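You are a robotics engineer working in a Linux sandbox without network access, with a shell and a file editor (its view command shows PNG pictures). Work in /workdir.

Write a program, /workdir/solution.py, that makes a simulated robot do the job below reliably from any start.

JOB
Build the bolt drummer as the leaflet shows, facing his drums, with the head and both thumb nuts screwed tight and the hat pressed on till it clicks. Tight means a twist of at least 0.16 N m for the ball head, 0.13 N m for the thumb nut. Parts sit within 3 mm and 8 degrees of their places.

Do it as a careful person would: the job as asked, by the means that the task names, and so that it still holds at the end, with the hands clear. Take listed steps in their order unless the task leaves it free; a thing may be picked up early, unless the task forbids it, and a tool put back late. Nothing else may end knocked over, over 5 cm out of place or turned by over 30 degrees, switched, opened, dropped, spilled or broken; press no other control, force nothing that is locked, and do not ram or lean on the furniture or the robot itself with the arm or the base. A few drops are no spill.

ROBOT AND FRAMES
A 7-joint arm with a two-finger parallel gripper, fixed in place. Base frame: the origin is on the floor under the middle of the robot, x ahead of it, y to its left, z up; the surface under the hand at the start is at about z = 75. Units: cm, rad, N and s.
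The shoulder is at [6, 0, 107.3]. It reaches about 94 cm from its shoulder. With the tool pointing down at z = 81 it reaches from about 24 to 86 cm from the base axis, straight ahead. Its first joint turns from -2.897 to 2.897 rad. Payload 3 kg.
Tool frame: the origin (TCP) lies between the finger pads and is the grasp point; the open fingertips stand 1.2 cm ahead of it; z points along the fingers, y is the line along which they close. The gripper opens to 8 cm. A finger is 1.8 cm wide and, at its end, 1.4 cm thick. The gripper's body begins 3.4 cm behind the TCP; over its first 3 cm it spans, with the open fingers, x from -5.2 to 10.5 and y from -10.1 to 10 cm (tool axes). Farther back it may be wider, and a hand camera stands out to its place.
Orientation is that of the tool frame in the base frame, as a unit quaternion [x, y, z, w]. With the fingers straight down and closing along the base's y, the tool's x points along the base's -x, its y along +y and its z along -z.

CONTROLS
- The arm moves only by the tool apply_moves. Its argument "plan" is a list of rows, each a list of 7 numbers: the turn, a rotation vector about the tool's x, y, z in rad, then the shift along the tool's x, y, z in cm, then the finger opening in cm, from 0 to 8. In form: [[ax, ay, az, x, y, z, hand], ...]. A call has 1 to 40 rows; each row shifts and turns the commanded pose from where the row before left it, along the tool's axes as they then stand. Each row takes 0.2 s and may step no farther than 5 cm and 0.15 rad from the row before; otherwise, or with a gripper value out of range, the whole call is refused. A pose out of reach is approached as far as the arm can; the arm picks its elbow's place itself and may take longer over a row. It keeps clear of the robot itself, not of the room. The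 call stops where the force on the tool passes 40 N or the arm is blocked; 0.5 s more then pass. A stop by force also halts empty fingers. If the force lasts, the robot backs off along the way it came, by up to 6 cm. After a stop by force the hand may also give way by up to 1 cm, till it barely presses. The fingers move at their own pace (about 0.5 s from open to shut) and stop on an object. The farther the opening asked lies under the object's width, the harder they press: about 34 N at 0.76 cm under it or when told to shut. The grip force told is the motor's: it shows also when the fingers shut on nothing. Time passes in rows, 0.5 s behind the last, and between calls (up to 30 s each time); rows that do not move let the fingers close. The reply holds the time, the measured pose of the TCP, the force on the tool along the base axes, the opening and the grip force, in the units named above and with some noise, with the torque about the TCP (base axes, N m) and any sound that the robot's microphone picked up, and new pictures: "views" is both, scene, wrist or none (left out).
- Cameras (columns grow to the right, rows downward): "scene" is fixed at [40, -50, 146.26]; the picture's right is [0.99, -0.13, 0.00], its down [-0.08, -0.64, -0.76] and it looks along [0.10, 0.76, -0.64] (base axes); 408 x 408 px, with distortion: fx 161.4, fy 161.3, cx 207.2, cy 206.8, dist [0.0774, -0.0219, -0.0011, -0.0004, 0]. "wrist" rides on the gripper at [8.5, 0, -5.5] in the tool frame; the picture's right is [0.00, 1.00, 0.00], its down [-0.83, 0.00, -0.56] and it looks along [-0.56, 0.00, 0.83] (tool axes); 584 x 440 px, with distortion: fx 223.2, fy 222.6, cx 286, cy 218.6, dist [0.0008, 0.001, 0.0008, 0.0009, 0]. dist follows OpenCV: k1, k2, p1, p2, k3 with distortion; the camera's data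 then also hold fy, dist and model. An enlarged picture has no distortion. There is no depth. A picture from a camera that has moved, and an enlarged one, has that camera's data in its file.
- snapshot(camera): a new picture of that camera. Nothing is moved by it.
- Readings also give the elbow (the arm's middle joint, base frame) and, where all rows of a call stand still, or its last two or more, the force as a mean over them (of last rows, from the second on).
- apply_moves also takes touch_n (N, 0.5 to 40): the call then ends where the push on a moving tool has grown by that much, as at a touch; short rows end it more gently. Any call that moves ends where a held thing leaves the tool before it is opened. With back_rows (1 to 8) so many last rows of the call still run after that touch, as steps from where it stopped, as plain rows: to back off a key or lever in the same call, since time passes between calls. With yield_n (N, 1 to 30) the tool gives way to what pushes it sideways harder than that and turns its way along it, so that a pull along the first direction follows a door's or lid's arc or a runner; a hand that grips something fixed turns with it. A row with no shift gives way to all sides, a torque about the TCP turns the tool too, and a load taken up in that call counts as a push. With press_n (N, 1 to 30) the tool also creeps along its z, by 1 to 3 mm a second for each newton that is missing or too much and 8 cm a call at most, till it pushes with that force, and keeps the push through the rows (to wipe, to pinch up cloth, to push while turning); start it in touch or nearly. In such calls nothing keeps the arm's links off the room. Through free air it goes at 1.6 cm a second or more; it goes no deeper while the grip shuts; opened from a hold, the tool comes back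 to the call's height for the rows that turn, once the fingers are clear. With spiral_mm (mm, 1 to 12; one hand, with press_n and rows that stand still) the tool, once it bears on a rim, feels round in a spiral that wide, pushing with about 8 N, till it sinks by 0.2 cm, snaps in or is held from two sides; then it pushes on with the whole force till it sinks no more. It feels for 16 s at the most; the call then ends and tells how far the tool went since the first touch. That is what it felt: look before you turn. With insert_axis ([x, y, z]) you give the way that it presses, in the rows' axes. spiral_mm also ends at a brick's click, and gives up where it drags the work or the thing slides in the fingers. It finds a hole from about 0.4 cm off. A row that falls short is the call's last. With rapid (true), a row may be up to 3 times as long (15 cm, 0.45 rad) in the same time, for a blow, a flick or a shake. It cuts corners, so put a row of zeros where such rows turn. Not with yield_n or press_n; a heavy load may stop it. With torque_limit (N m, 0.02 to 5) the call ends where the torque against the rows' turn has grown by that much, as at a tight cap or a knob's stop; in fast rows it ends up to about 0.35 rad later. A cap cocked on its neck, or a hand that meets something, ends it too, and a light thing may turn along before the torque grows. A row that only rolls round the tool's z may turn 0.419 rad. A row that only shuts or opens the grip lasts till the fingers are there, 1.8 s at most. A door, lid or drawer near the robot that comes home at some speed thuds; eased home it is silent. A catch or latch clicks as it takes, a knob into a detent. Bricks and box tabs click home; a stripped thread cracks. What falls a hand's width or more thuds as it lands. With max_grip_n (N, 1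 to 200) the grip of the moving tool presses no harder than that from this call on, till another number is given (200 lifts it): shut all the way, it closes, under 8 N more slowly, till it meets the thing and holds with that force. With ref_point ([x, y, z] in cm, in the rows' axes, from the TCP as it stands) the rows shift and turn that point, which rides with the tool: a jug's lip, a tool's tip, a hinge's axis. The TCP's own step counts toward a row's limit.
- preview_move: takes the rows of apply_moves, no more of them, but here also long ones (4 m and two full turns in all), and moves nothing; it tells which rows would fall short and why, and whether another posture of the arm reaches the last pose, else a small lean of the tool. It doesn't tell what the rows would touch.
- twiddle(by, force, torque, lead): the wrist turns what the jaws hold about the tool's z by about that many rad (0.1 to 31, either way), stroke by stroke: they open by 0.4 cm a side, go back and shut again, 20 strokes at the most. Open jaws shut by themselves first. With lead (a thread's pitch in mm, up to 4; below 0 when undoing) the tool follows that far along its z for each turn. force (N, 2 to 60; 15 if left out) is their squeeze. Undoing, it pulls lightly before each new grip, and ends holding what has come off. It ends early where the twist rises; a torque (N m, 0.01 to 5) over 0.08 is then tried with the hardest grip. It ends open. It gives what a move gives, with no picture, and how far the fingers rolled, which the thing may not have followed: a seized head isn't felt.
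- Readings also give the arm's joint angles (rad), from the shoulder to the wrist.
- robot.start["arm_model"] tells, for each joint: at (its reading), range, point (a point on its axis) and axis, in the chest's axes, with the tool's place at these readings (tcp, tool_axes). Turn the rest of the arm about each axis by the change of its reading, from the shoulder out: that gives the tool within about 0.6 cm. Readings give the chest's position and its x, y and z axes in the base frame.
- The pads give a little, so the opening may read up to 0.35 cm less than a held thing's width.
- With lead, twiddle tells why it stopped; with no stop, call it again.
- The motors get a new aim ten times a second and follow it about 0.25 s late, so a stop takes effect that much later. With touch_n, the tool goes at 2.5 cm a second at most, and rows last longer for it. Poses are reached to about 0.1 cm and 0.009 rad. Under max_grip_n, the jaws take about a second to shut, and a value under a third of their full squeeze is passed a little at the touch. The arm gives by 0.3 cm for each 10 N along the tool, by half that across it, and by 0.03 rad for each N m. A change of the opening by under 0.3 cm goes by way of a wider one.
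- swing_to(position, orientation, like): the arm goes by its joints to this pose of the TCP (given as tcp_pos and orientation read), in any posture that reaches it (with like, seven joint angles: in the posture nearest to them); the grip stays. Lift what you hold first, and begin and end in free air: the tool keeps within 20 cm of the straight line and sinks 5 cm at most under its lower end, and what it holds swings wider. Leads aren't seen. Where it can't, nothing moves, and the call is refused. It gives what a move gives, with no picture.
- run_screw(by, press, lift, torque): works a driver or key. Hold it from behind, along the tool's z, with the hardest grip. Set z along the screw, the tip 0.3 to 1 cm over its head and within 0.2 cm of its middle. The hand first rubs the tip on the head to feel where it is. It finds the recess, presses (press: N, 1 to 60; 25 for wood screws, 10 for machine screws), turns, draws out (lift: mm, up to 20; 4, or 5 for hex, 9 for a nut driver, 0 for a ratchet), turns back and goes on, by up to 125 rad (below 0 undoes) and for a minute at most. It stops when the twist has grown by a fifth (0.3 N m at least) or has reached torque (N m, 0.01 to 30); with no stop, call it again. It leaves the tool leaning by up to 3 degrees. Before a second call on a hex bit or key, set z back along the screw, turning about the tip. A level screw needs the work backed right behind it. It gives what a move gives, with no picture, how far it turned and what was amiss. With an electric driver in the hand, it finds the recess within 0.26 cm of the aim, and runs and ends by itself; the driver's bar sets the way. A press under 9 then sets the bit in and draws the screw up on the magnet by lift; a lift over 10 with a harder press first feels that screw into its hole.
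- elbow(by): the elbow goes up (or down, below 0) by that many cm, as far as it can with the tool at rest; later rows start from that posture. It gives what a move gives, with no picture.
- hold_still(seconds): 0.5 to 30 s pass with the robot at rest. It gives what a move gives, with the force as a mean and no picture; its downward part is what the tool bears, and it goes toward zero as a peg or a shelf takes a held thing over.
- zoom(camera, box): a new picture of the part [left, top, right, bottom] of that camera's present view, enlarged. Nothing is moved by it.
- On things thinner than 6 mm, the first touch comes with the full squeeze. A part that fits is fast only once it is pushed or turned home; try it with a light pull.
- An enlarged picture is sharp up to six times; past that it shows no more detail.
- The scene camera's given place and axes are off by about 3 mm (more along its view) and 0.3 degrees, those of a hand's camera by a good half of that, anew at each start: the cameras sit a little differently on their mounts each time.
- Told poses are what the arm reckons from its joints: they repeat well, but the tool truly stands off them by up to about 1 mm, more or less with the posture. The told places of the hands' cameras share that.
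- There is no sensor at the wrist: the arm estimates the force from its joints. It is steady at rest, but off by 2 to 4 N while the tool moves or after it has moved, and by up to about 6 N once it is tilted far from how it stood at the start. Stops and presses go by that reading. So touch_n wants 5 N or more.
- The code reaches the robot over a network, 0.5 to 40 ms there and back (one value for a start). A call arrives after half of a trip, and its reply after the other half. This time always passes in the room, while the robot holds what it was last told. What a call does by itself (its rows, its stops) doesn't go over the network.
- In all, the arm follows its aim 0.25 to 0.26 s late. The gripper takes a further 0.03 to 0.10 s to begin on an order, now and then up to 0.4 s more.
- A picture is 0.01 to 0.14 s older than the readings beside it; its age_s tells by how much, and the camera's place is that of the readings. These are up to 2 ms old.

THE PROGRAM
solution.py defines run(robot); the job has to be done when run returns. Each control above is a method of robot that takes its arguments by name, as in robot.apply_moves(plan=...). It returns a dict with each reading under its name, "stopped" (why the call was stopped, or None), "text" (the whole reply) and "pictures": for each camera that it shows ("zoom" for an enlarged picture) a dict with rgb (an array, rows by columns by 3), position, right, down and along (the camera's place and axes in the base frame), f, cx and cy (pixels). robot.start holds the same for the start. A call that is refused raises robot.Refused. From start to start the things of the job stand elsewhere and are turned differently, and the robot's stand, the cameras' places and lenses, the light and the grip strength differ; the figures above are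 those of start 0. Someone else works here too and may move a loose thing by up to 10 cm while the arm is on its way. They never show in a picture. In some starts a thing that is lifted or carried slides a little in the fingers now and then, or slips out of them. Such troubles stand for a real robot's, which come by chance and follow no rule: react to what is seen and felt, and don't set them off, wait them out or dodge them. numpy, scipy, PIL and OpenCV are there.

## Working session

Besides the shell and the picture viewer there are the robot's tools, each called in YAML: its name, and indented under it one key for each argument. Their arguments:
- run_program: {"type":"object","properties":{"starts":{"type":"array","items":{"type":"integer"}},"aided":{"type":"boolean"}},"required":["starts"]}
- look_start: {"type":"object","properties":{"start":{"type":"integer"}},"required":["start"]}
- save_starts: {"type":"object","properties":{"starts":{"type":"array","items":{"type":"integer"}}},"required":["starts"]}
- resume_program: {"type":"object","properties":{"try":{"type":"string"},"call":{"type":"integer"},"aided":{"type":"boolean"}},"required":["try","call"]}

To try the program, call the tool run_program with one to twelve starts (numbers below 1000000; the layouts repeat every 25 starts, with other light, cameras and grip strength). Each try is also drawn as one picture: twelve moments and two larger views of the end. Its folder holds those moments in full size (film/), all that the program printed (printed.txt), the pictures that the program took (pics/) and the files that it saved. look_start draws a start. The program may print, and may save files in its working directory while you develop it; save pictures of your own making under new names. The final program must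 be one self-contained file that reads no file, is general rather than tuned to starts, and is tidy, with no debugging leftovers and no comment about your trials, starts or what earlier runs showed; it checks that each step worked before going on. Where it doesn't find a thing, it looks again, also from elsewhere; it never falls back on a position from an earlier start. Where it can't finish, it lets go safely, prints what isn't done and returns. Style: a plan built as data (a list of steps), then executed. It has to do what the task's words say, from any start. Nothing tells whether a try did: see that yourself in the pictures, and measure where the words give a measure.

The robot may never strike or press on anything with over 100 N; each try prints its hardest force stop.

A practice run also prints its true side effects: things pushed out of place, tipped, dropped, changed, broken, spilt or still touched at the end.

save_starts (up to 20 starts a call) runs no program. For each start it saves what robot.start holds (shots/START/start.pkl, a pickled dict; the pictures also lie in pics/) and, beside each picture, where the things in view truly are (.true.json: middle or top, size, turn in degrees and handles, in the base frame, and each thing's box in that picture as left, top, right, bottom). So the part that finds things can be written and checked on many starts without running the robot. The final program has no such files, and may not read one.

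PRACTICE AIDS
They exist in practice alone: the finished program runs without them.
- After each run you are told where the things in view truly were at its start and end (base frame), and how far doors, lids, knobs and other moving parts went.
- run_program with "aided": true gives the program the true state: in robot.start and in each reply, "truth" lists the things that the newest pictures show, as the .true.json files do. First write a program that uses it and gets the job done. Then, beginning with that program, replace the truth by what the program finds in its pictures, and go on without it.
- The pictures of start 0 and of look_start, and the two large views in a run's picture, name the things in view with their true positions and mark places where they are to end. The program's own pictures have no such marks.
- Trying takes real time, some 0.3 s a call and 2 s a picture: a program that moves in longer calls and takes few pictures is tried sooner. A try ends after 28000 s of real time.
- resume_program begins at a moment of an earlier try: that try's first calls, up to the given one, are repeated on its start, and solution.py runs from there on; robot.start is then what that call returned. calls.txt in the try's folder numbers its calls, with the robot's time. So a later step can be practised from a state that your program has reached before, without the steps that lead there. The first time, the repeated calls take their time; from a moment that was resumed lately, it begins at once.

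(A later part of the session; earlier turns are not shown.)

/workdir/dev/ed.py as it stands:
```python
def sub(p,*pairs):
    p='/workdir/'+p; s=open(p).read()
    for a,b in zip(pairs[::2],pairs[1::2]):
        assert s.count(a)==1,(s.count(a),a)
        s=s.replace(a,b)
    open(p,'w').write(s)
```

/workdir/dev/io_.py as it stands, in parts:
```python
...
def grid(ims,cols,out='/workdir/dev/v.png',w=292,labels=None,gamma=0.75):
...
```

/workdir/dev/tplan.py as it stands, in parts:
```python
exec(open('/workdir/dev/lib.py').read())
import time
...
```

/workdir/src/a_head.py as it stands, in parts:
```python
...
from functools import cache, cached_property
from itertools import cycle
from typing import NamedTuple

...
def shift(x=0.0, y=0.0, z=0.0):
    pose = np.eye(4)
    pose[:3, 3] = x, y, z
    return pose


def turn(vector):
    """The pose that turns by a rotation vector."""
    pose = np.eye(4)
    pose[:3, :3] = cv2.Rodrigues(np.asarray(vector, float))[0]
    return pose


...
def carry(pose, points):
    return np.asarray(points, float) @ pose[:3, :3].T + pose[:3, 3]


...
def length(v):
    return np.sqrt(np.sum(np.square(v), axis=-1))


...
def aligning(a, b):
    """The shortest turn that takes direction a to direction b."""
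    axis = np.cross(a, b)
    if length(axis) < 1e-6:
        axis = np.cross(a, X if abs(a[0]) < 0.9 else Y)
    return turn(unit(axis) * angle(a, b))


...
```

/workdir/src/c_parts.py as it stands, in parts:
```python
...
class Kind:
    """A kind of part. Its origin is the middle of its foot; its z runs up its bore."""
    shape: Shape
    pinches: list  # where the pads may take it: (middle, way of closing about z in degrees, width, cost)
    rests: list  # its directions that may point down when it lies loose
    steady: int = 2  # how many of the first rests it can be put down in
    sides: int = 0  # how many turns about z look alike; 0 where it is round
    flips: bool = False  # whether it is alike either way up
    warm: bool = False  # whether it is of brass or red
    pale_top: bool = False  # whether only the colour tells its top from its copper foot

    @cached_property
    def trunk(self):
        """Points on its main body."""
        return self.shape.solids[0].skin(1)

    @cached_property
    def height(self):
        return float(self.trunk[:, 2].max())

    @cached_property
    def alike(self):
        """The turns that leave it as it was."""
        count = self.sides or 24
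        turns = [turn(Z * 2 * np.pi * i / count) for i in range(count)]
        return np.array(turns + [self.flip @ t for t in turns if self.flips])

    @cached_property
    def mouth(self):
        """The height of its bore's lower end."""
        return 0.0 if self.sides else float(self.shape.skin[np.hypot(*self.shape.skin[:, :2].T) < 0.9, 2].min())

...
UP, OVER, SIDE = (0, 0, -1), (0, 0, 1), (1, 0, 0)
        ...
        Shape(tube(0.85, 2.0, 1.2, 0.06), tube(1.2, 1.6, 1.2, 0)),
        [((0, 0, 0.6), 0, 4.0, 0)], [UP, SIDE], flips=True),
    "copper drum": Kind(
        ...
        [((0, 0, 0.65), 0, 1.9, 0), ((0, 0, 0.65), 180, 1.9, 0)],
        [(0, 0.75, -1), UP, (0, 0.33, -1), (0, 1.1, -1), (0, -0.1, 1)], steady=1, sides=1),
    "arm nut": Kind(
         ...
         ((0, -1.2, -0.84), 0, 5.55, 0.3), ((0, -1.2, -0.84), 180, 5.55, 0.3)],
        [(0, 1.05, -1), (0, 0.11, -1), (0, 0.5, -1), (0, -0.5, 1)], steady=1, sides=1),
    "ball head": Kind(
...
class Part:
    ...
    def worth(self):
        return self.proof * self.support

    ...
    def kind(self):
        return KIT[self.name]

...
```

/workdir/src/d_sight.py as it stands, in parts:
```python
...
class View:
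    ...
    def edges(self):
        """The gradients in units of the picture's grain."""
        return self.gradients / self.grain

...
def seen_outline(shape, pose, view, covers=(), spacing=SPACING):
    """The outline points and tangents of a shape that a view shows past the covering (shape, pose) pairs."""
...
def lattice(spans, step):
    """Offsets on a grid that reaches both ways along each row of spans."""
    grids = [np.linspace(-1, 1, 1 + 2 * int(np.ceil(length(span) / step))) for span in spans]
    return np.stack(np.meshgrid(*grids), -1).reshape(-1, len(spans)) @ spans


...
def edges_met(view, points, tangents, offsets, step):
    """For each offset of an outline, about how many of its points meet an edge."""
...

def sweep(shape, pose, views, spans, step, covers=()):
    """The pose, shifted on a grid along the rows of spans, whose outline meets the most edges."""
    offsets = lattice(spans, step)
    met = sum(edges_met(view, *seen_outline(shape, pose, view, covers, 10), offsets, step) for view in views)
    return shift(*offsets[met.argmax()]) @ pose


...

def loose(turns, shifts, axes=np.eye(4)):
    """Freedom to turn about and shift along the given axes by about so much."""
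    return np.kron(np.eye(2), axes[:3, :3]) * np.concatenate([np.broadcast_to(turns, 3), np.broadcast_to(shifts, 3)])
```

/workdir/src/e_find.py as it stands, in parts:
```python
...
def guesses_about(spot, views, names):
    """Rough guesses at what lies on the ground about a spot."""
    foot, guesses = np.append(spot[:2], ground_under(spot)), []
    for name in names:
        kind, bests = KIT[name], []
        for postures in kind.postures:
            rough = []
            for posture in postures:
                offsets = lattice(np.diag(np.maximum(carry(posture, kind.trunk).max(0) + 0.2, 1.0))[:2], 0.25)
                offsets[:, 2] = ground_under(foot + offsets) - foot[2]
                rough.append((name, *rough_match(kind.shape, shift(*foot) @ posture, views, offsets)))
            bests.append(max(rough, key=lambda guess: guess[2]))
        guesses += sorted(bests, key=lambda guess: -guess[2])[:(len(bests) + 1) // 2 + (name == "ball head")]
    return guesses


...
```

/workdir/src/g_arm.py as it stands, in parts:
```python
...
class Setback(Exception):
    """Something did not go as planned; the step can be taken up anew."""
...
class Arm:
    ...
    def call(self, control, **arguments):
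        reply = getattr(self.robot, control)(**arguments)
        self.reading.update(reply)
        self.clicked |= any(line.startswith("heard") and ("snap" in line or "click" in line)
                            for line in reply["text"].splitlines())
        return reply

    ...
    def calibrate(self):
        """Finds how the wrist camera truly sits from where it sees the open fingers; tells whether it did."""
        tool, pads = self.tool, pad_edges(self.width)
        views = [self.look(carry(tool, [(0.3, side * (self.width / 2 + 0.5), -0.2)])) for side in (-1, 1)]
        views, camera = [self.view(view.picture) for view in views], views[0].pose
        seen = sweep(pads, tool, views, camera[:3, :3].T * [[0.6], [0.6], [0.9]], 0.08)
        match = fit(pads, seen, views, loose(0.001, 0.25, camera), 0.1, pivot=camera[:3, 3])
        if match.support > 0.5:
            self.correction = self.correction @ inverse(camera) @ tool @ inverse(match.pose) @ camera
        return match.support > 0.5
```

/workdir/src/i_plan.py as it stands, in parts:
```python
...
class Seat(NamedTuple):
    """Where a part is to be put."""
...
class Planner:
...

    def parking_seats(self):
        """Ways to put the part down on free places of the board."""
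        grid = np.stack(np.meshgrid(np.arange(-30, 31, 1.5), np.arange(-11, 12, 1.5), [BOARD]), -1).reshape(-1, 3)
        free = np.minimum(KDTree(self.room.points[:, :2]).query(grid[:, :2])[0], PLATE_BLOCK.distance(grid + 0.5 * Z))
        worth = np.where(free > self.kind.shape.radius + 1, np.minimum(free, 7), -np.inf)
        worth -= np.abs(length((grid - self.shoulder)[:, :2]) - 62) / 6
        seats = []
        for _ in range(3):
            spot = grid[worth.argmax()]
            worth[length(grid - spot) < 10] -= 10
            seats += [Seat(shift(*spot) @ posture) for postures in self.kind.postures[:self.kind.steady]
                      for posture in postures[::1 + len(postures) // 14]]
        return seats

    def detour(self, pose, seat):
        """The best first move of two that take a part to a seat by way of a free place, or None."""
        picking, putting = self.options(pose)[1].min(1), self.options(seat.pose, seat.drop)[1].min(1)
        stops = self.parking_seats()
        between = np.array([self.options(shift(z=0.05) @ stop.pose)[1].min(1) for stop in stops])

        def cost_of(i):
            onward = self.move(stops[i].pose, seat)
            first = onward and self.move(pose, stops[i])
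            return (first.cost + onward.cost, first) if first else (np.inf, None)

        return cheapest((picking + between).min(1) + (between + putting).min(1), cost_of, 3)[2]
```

```bash
cd /workdir && ls runs; for r in 020 022 023 024; do echo "## $r"; cut -c1-220 runs/${r}*/printed.txt | head -70; done
```

```text
002_start1
004_start0
005_start0
006_start0
006_start3
007_start0
008_start0
009_start1
010_start0
010_start1
010_start10
010_start11
010_start2
010_start3
010_start4
010_start5
010_start6
010_start7
010_start8
010_start9
011_start12
011_start13
011_start14
011_start15
011_start16
011_start17
011_start18
011_start19
011_start20
011_start21
011_start22
011_start23
012_start24
013_start1
014_start1
015_start1
016_start1
017_start1
018_start1
019_start1
020_start1
021_start1
022_start1
023_start1
024_start1
025_start3
026_start3
027_start0
027_start13
027_start16
027_start18
027_start2
027_start4
027_start5
027_start7
028_start2
028_start5
## 020
{'leg ': (-46.0, 79.0), 'arm ': (-43.0, 83.7), 'ball': (1.0, 86.7)}
0 0.3 held 0.24 0.07 {'leg ': (-47.0, 79.0), 'arm ': (-44.0, 83.7), 'ball': (-11.0, 86.7)} []
1 0.3 held 0.26 0.2 {'leg ': (-47.0, 79.0), 'arm ': (-44.0, 83.7), 'ball': (-22.0, 86.7)} []
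2 0.3 held 0.24 0.1 {'leg ': (-47.0, 79.0), 'arm ': (-45.0, 83.7), 'ball': (-25.0, 86.7)} []
3 0.3 held 0.25 0.02 {'leg ': (-48.0, 79.0), 'arm ': (-46.0, 83.7), 'ball': (-26.0, 86.7)} []
4 0.3 held 0.29 0.2 {'leg ': (-48.0, 79.0), 'arm ': (-46.0, 83.7), 'ball': (-27.0, 86.7)} []
5 0.3 held 0.39 0.1 {'leg ': (-48.0, 79.0), 'arm ': (-46.0, 83.7), 'ball': (-27.0, 86.7)} []
6 0.3 held 0.36 0.19 {'leg ': (-48.0, 79.0), 'arm ': (-47.0, 83.7), 'ball': (-28.0, 86.7)} []
7 0.3 held 0.36 0.09 {'leg ': (-49.0, 79.0), 'arm ': (-47.0, 83.7), 'ball': (-29.0, 86.7)} []
8 0.3 held 0.34 0.05 {'leg ': (-49.0, 79.0), 'arm ': (-48.0, 83.7), 'ball': (-30.0, 86.7)} []
9 0.3 held 0.4 0.21 {'leg ': (-49.0, 79.0), 'arm ': (-48.0, 83.7), 'ball': (-31.0, 86.7)} []
10 0.3 held 0.42 0.08 {'leg ': (-49.0, 79.0), 'arm ': (-49.0, 83.7), 'ball': (-31.0, 86.7)} []
11 0.3 held 0.25 0.15 {'leg ': (-50.0, 79.0), 'arm ': (-49.0, 83.7), 'ball': (-32.0, 86.7)} []
12 0.1 held 0.09 0.07 {'leg ': (-50.0, 79.0), 'arm ': (-49.0, 83.7), 'ball': (-32.0, 86.7)} []
13 0.1 held 0.11 0.05 {'leg ': (-50.0, 79.0), 'arm ': (-49.0, 83.7), 'ball': (-32.0, 86.7)} []
14 0.1 held 0.16 0.02 {'leg ': (-49.0, 79.0), 'arm ': (-49.0, 83.7), 'ball': (-32.0, 86.7)} []
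15 0.1 held 0.21 0.14 {'leg ': (-50.0, 79.0), 'arm ': (-49.0, 83.7), 'ball': (-32.0, 86.7)} []
16 1.2 held 0.25 0.12 {'leg ': (-50.0, 79.0), 'arm ': (-49.0, 83.7), 'ball': (-32.0, 86.7)} []
17 1.2 held 0.18 0.03 {'leg ': (-50.0, 79.0), 'arm ': (-49.0, 83.7), 'ball': (-32.0, 86.7)} []
## 022
True [ 0.152 -0.167 -0.444]
PICK thumb nut moved [0.088 0.025 0.   ] 0.48
 err (array([-0.05,  0.01, -0.03]), array([ 0.   ,  0.004, -0.003])) (array([ 0.05, -0.05,  0.04]), array([-0.003, -0.003, -0.003])) True
 width 1.71 17.7 [-0.1, 0.5, -0.3]
sector [-39.965  23.   ]
 held shift [ 0.048 -0.073 -0.09 ] [-0.004  0.002 -0.   ] 0.43
 plinth [-0.03   0.073 -0.012] 0.3
 err (array([ 0.05, -0.02, -0.08]), array([-0.003,  0.002,  0.001]))
nut 1.6 [0.1, -1.9, 0.6] 1.71 [] None
nut 1.45 [-1.2, -2.2, 1.5] 1.71 [] None
nut 1.32 [-1.6, -2.7, 1.9] 1.71 [] None
nut 1.22 [-1.5, -2.1, 1.5] 1.71 [] None
nut 1.11 [-0.3, -0.6, 2.2] 1.71 [] None
nut 1.04 [0.0, -1.1, 1.5] 1.71 [] None
nut 1.02 [-0.9, -1.4, 2.8] 1.71 [] None
nut 0.83 [-0.9, 1.0, 0.1] 1.71 [] None
nut 0.83 [-1.2, 1.8, 0.5] 1.69 [] None
nut 0.62 [-2.5, 2.1, 0.4] 1.71 [] None
nut 0.62 [-2.5, 0.7, 2.9] 1.69 [] None
nut 0.62 [-2.8, 0.7, 4.8] 1.71 [] None
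nut 0.62 [-3.3, 0.0, 7.8] 1.69 [] None
0 z 0.59 held -0.05 [-2.5, -1.9, 8.4] [-0.7, -0.4, 1.7] 1.71 [] None 634
1 z 0.34 held -0.07 [1.3, -3.2, -0.1] [-0.8, 0.4, 0.3] 1.71 [] None 642
2 z 0.62 held -0.14 [0.0, -3.1, 3.4] [-0.1, -1.1, 0.3] 1.73 [] None 649
3 z 0.59 held -0.01 [-3.1, -1.9, 3.4] [0.2, 0.3, 0.9] 1.73 [] None 656
4 z 0.45 held 0.02 [1.8, -5.1, -1.9] [0.1, -1.7, -2.1] 1.76 [] None 663
5 z 0.54 held -0.02 [1.5, -3.6, -1.0] [-0.8, 1.4, -0.5] 1.74 [] None 671
6 z 0.43 held 0.02 [-1.5, -5.3, 0.4] [-0.5, 1.5, -0.5] 1.76 [] None 679
7 z 0.41 held 0.0 [0.4, -6.5, -0.4] [1.1, -1.5, -0.8] 1.73 [] None 687
8 z 0.44 held 0.02 [-0.2, -5.7, 1.2] [-0.6, -0.1, -0.6] 1.71 [] None 695
9 z 0.4 held -0.03 [2.4, -4.5, 1.2] [0.6, -0.1, -0.4] 1.71 [] None 702
10 z 0.33 held 0.07 [-0.6, -4.3, 1.0] [-1.1, -1.1, -0.4] 1.71 [] None 710
11 z 0.36 held -0.09 [-1.4, -0.5, 1.8] [-1.2, -1.4, -1.3] 1.71 [] None 716
12 z 0.32 held 0.02 [-1.2, 0.9, -0.4] [-0.9, 0.5, -0.2] 1.71 [] None 723
13 z 0.35 held 0.03 [-0.5, -1.3, 0.6] [0.9, -1.9, -0.8] 1.71 [] None 731
14 z 0.23 held -0.09 [-2.4, -1.1, -0.9] [0.7, 0.4, 0.2] 1.73 [] None 739
15 z 0.33 held -0.04 [-1.7, 0.2, 4.0] [-1.0, -0.7, 1.1] 1.73 [] None 747
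16 z 0.25 held -0.08 [-0.1, -1.9, -0.3] [-1.0, -0.4, -0.7] 1.76 [] None 754
17 z 0.25 held 0.05 [-2.1, 0.5, -0.5] [0.3, -0.8, -0.1] 1.76 [] None 761
18 z 0.17 held -0.01 [1.6, 0.0, -0.7] [0.9, -0.4, -1.0] 1.73 [] None 768
19 z 0.23 held -0.05 [-3.4, -2.3, 1.3] [-0.5, 1.4, 0.1] 1.73 [] None 775
20 z 0.14 held 0.06 [-0.4, -0.7, 0.7] [-1.5, -0.6, -0.7] 1.71 [] None 783
21 z 0.17 held 0.0 [-0.6, -1.0, 1.8] [-0.7, -1.3, 1.1] 1.69 [] None 790
22 z 0.11 held -0.11 [-1.8, -4.4, 0.5] [-0.5, -0.5, -0.4] 1.69 [] None 797
23 z 0.1 held -0.01 [-0.3, -1.9, 1.0] [0.1, -2.0, 0.0] 1.69 [] None 805
24 z 0.07 held 0.01 [0.9, -0.7, -3.7] [-1.1, -0.8, 0.2] 1.71 [] None 813
25 z 0.09 held -0.01 [-2.5, -1.3, 1.5] [-2.0, -1.0, 1.6] 1.73 [] None 820
26 z 0.16 held -0.03 [-2.3, 0.8, 1.3] [-1.9, 1.1, 0.9] 1.73 [] None 827
27 z 0.15 held -0.01 [-1.6, 0.6, 0.9] [-1.5, 0.9, 1.0] 1.73 [] None 834
28 z 0.08 held 0.06 [-1.1, -3.3, -2.8] [0.4, -0.2, 0.0] 1.69 [] None 843
29 z 0.08 held -0.05 [0.1, 0.1, -0.4] [1.0, -0.4, 0.2] 1.69 [] None 850
30 z 0.2 held 0.04 [-3.3, -5.2, 2.0] [-0.3, -2.6, -1.7] 1.66 [] None 857
31 z 0.04 held -0.08 [-0.2, -3.2, -0.9] [-0.8, -0.8, 1.3] 1.68 [] None 865
32 z 0.08 held -0.19 [0.7, 1.3, -1.4] [0.7, -1.7, 0.0] 1.68 [] None 872
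33 z 0.17 held -0.04 [-5.2, 0.0, -0.1] [0.5, 0.9, -0.4] 1.68 [] None 880
## 023
0 z 83.73 t -0.04 0.07 0.07 0.07 0.06 yaw 0.0 0.0063 [-4.0, -2.4, 2.1] 1.71 13.4 [] None 887
1 z 83.74 t -0.1 0.18 0.17 0.13 0.14 yaw 0.0 0.0 [-1.3, -0.6, 0.5] 1.71 14.0 [] None 895
2 z 83.75 t -0.02 0.05 0.02 -0.04 -0.04 yaw 0.0025 0.0025 [-0.4, -1.3, -0.9] 1.74 14.1 [] None 904
3 z 83.75 t 0.02 -0.07 -0.06 -0.05 -0.06 yaw 0.0 -0.0 [-1.2, -1.0, 2.7] 1.74 14.0 [] None 912
4 z 83.7 t 0.07 -0.16 -0.14 -0.09 -0.1 yaw 0.0 0.0 [-0.9, 0.2, -1.0] 1.74 14.0 [] None 921
5 z 83.69 t 0.02 0.18 0.14 0.04 0.03 yaw 0.0 0.0 [-3.7, -3.9, 2.9] 1.73 21.3 [] None 930
6 z 83.78 t 0.11 -0.08 -0.09 -0.18 -0.18 yaw 0.0 -0.0 [0.5, -5.0, -1.9] 1.69 21.4 [] None 939
7 z 83.7 t 0.0 -0.03 -0.04 -0.19 -0.13 yaw 0.0 0.0 [0.3, -4.4, 0.3] 1.69 21.7 [] None 947
8 z 83.77 t -0.09 0.1 0.11 -0.01 -0.05 yaw 0.0 0.0 [1.4, -1.7, -0.9] 1.68 36.7 [] None 955
9 z 83.75 t 0.05 0.12 0.03 -0.07 -0.08 yaw -0.0019 -0.0019 [-1.1, -1.3, 0.3] 1.68 37.3 [] None 964
10 z 83.76 t 0.07 0.02 0.02 -0.17 -0.16 yaw -0.0025 -0.0025 [-0.7, -3.8, -0.7] 1.68 36.9 [] None 972
11 z 83.72 t 0.17 0.18 0.22 0.06 0.05 yaw -0.0025 -0.0025 [-0.8, -3.3, -0.5] 1.68 36.4 [] None 980
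12 z 83.75 t -0.08 0.15 0.2 0.15 0.12 yaw -0.0019 -0.0019 [-2.4, -5.3, 2.1] 1.68 36.7 [] None 988
13 z 83.73 t 0.07 0.21 0.12 0.0 0.02 yaw 0.0 -0.0 [-2.6, -3.7, 1.0] 1.68 37.0 [] None 997
clock: 996.6
tcp_pos: [48.06, 35.44, 83.73]
orientation: [0.296, 0.955, -0.002, 0.0]
ft_force: [-2.6, -3.7, 1.0]
ft_torque: [0.02, -0.05, 0.21]
grip_width: 1.68
gripper_force: 37.3
joint angles: [0.674, 0.393, 0.024, 2.218, -0.021, 0.536, 1.318]
elbow: [21.29, 12.49, 133.4]
joints allow a turn about the tool's z of: [1.396, -5.585]
chest position: [-0.02, 0.0, 107.3]
chest axes: [[1.0, 0.0, 0.0001], [0.0, 1.0, 0.0001], [-0.0001, -0.0001, 1.0]]
stops so far: 2, the hardest at 40 N
## 024
[0.05, 0.19, 0.17, 0.25, 0.16, 0.16, 0.09, -0.01, -0.06, -0.07, 0.08, 0.08, 0.04, 0.06] -0.05 [0.5, -6.2, -1.7] [-1.7, -0.9, -1.5]
[-0.02, 0.14, 0.04, 0.07, 0.05, -0.08, -0.04, -0.03, -0.06, -0.01, 0.02, -0.06, -0.09, -0.08] -0.07 [-0.2, -6.4, -1.9] [-1.2, -0.8, -2.6]
[0.07, 0.19, 0.18, 0.25, 0.16, 0.0, 0.11, 0.06, 0.11, 0.1, 0.05, -0.02, -0.07, -0.03] -0.04 [2.3, -2.6, 0.5] [-0.1, -0.3, 0.8]
0.13 0.28 0.14 0.14 [-0.4, -0.2, -0.4] [0.2, 0.0, -0.7]
0.02 0.08 0.02 0.06 [-0.1, -0.7, -0.4] [0.5, -1.5, -0.4]
-0.08 -0.19 -0.17 -0.02 [-0.1, -1.9, 0.3] [-1.1, -0.5, -0.1]
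0.03 0.13 0.15 -0.02 [-1.2, -3.6, -1.2] [-1.5, -1.8, -0.5]
0.17 0.23 0.24 -0.01 [0.0, -1.7, -2.0] [-0.7, -0.1, -3.4]
0.06 0.23 0.19 0.04 [-2.0, -0.5, -0.8] [-0.6, -1.7, -0.2]
-0.30433481752004055 1079.7 ['stops so far: 2, the hardest at 40 N', 'stopped: the twist at the wrist rose to the torque asked for']
-0.30233862097002373 1093.2 ['stops so far: 2, the hardest at 40 N', 'stopped: the twist at the wrist rose to the torque asked for']
-0.6316727862629969 1108.3 ['stops so far: 2, the hardest at 40 N']
```

```bash
cd /workdir && cp -r src dev/old/src_v3 && cat > /tmp/e1.py <<'EOF'
import sys; sys.path.insert(0,'/workdir/dev')
from ed import sub
sub('src/a_head.py',"from itertools import cycle\n","from itertools import cycle, groupby\n")
# postures as a method, separate list of stands
sub('src/c_parts.py',
"""    steady: int = 2  # how many of the first rests it can be put down in
""","""    stands: tuple = ()  # those that it may be put down with, where they are not its first two rests
""",
'''    @cached_property
    def postures(self):
        """For each rest, the ways it may lie so on a level ground at height 0, its body over the origin."""
        poses = []
        for down in self.rests:
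            lying = aligning(np.array(down, float), -Z)
            middle = carry(lying, Z * self.height / 2)
            lying = shift(-middle[0], -middle[1], -carry(lying, self.shape.skin)[:, 2].min()) @ lying
            repeats = self.sides if down[:2] == (0, 0) else 1 + self.flips
            count = int(np.ceil(min(12 * self.shape.radius, 36) / repeats)) if repeats else 1
            poses.append([turn(Z * 2 * np.pi * i / (count * max(repeats, 1))) @ lying for i in range(count)])
        return poses
''','''    @cache
    def postures(self, down):
        """The ways it may lie with that direction down on a level ground at height 0, its body over the origin."""
        lying = aligning(np.array(down, float), -Z)
        middle = carry(lying, Z * self.height / 2)
        lying = shift(-middle[0], -middle[1], -carry(lying, self.shape.skin)[:, 2].min()) @ lying
        repeats = self.sides if down[:2] == (0, 0) else 1 + (self.flips and down[2] == 0)
        count = int(np.ceil(min(12 * self.shape.radius, 36) / repeats)) if repeats else 1
        return [turn(Z * 2 * np.pi * i / (count * max(repeats, 1))) @ lying for i in range(count)]
''',
"[((0, 0, 0.6), 0, 4.0, 0)], [UP, SIDE], flips=True),","[((0, 0, 0.6), 0, 4.0, 0)], [UP, SIDE], stands=(SIDE, (1, 0, 0.13)), flips=True),",
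"(0, -0.1, 1)], steady=1, sides=1),","(0, -0.1, 1)], stands=((0, 0.75, -1),), sides=1),",
"(0, -0.5, 1)], steady=1, sides=1),","(0, -0.5, 1)], stands=((0, 1.05, -1),), sides=1),")
sub('src/e_find.py',"        for postures in kind.postures:\n            rough = []\n            for posture in postures:","        for rest in kind.rests:\n            rough = []\n            for posture in kind.postures(rest):",
'[:(len(bests) + 1) // 2 + (name == "ball head")]','[:1 + len(bests) // 3]')
sub('src/d_sight.py',
'''def sweep(shape, pose, views, spans, step, covers=()):
    """The pose, shifted on a grid along the rows of spans, whose outline meets the most edges."""
    offsets = lattice(spans, step)
    met = sum(edges_met(view, *seen_outline(shape, pose, view, covers, 10), offsets, step) for view in views)
    return shift(*offsets[met.argmax()]) @ pose
''','''def sweep(shape, poses, views, spans, step, covers=()):
    """Of some poses, shifted on a grid along the rows of spans, the one whose outline meets the most edges."""
    offsets = lattice(np.array(spans), step)
    met = [sum(edges_met(view, *seen_outline(shape, pose, view, covers, 10), offsets, step) for view in views)
           for pose in poses]
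    i, j = np.unravel_index(np.argmax(met), np.shape(met))
    return shift(*offsets[j]) @ poses[i]
''',
'''def loose(turns''','''def likelier(expected, other):
    """The expected match or part, unless the other has clearly more proof."""
    return other if other.proof > max(1.15 * expected.proof, expected.proof + 0.5) else expected


def loose(turns''')
sub('src/g_arm.py',"seen = sweep(pads, tool, views,","seen = sweep(pads, [tool], views,",
"""        reply = getattr(self.robot, control)(**arguments)
""","""        try:
            reply = getattr(self.robot, control)(**arguments)
        except self.robot.Refused as refusal:
            raise Setback(str(refusal)) from refusal
""")
sub('src/i_plan.py',
'''    def parking_seats(self):
        """Ways to put the part down on free places of the board."""
''','''    def free_spots(self):
        """Some places on the board with room for the part, the best first."""
''',
'''        seats = []
        for _ in range(3):
            spot = grid[worth.argmax()]
            worth[length(grid - spot) < 10] -= 10
            seats += [Seat(shift(*spot) @ posture) for postures in self.kind.postures[:self.kind.steady]
                      for posture in postures[::1 + len(postures) // 14]]
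        return seats
''','''        spots = []
        for _ in range(3):
            spots.append(grid[worth.argmax()])
            worth[length(grid - spots[-1]) < 10] -= 10
        return spots
''',
"        stops = self.parking_seats()\n",
"""        stands = [self.kind.postures(down) for down in self.kind.stands or self.kind.rests[:2]]
        stops = [Seat(shift(*spot) @ posture) for spot in self.free_spots()
                 for postures in stands for posture in postures[::1 + len(postures) // 14]]
""")
EOF
python3 /tmp/e1.py && export OMP_NUM_THREADS=1 OPENBLAS_NUM_THREADS=1 && timeout 500 python3 dev/tplan.py 0 4 5 7 16
```

```text
== start 0 [  7. -48. 107.]
ball bearing   DETOUR(direct None) to [ 17. -11.  78.] [-0.9 -0.4 -0.1] cost 3.8 g 0.60 w 4.0 | lean 45 span 39 b 1.02 sw 0.2 r 0.1 | lean 38c span 42 b 0.93 sw 0.6 r -2.8 h 0.0 t 4.0
leg nut        direct cost 2.6 g 0.20 w 1.9 | lean 14c span 64 b 0.65 sw 0.3 r -1.2 | lean 22 span 57 b 0.31 sw 0.1 r -3.0 h 2.0 t 0.1
time 9
== start 4 [  2. -53. 107.]
brass sleeve   direct cost 5.4 g 0.60 w 1.2 | lean 43 span 45 b 1.12 sw 0.2 r -0.1 | lean 45c span 47 b 0.61 sw 1.8 r -2.6 h 1.9 t 0.1
ball bearing   DETOUR(direct None) to [20.  6. 78.] [-0.9 -0.4 -0.1] cost 3.8 g 0.60 w 4.0 | lean 45 span 46 b 1.06 sw 0.7 r -0.3 | lean 38c span 63 b 1.32 sw 0.5 r -2.6 h 0.0 t 2.6
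leg nut        DETOUR(direct None) to [-18.  -5.  76.] [0.  0.6 0.8] cost 0.8 g 0.20 w 1.9 | lean 6 span 64 b 0.77 sw 0.1 r 1.5 | lean 7 span 47 b 0.54 sw 0.1 r 0.3 h 0.0 t 1.3
arm nut        NONE [30.6 -1.7 76.6] [0.7  0.1  0.71] 3.3
time 11
== start 5 [-26. -48. 107.]
brass sleeve   direct cost 4.3 g 0.60 w 1.2 | lean 45 span 42 b 1.08 sw 0.2 r -0.1 | lean 45c span 52 b 0.88 sw 1.2 r -2.4 h 0.3 t 0.1
long nut       DETOUR(direct 8.8) to [18.  2. 76.] [-0.8  0.5  0. ] cost 0.7 g 0.70 w 1.96 | lean 2 span 57 b 0.60 sw 0.1 r -0.2 | lean 0 span 58 b 0.62 sw 0.0 r -1.7 h 0.0 t 1.8
leg nut        DETOUR(direct None) to [16.  3. 76.] [ 0.5 -0.3  0.8] cost 0.3 g 0.05 w 1.9 | lean 1 span 47 b 0.43 sw 0.0 r -0.6 | lean 1 span 58 b 0.62 sw 0.0 r -1.7 h 0.0 t 0.9
arm nut        DETOUR(direct None) to [16.  3. 76.] [ 0.6 -0.4  0.7] cost 1.1 g 0.50 w 5.55 | lean 3 span 50 b 0.43 sw 0.1 r 0.3 | lean 6 span 57 b 0.60 sw 0.2 r -1.6 h 0.0 t 0.4
time 5
== start 7 [  2. -63. 107.]
time 2
== start 16 [ 17. -58. 107.]
brass sleeve   direct cost 5.0 g 0.60 w 1.2 | lean 43 span 51 b 1.23 sw 0.0 r -0.0 | lean 45c span 52 b 0.60 sw 1.6 r -2.4 h 2.1 t 0.1
long nut       direct cost 3.1 g 0.75 w 1.96 | lean 30 span 69 b 0.68 sw 0.7 r -1.8 | lean 30 span 57 b 0.42 sw 1.0 r -1.4 h 0.0 t 2.2
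time 5
```

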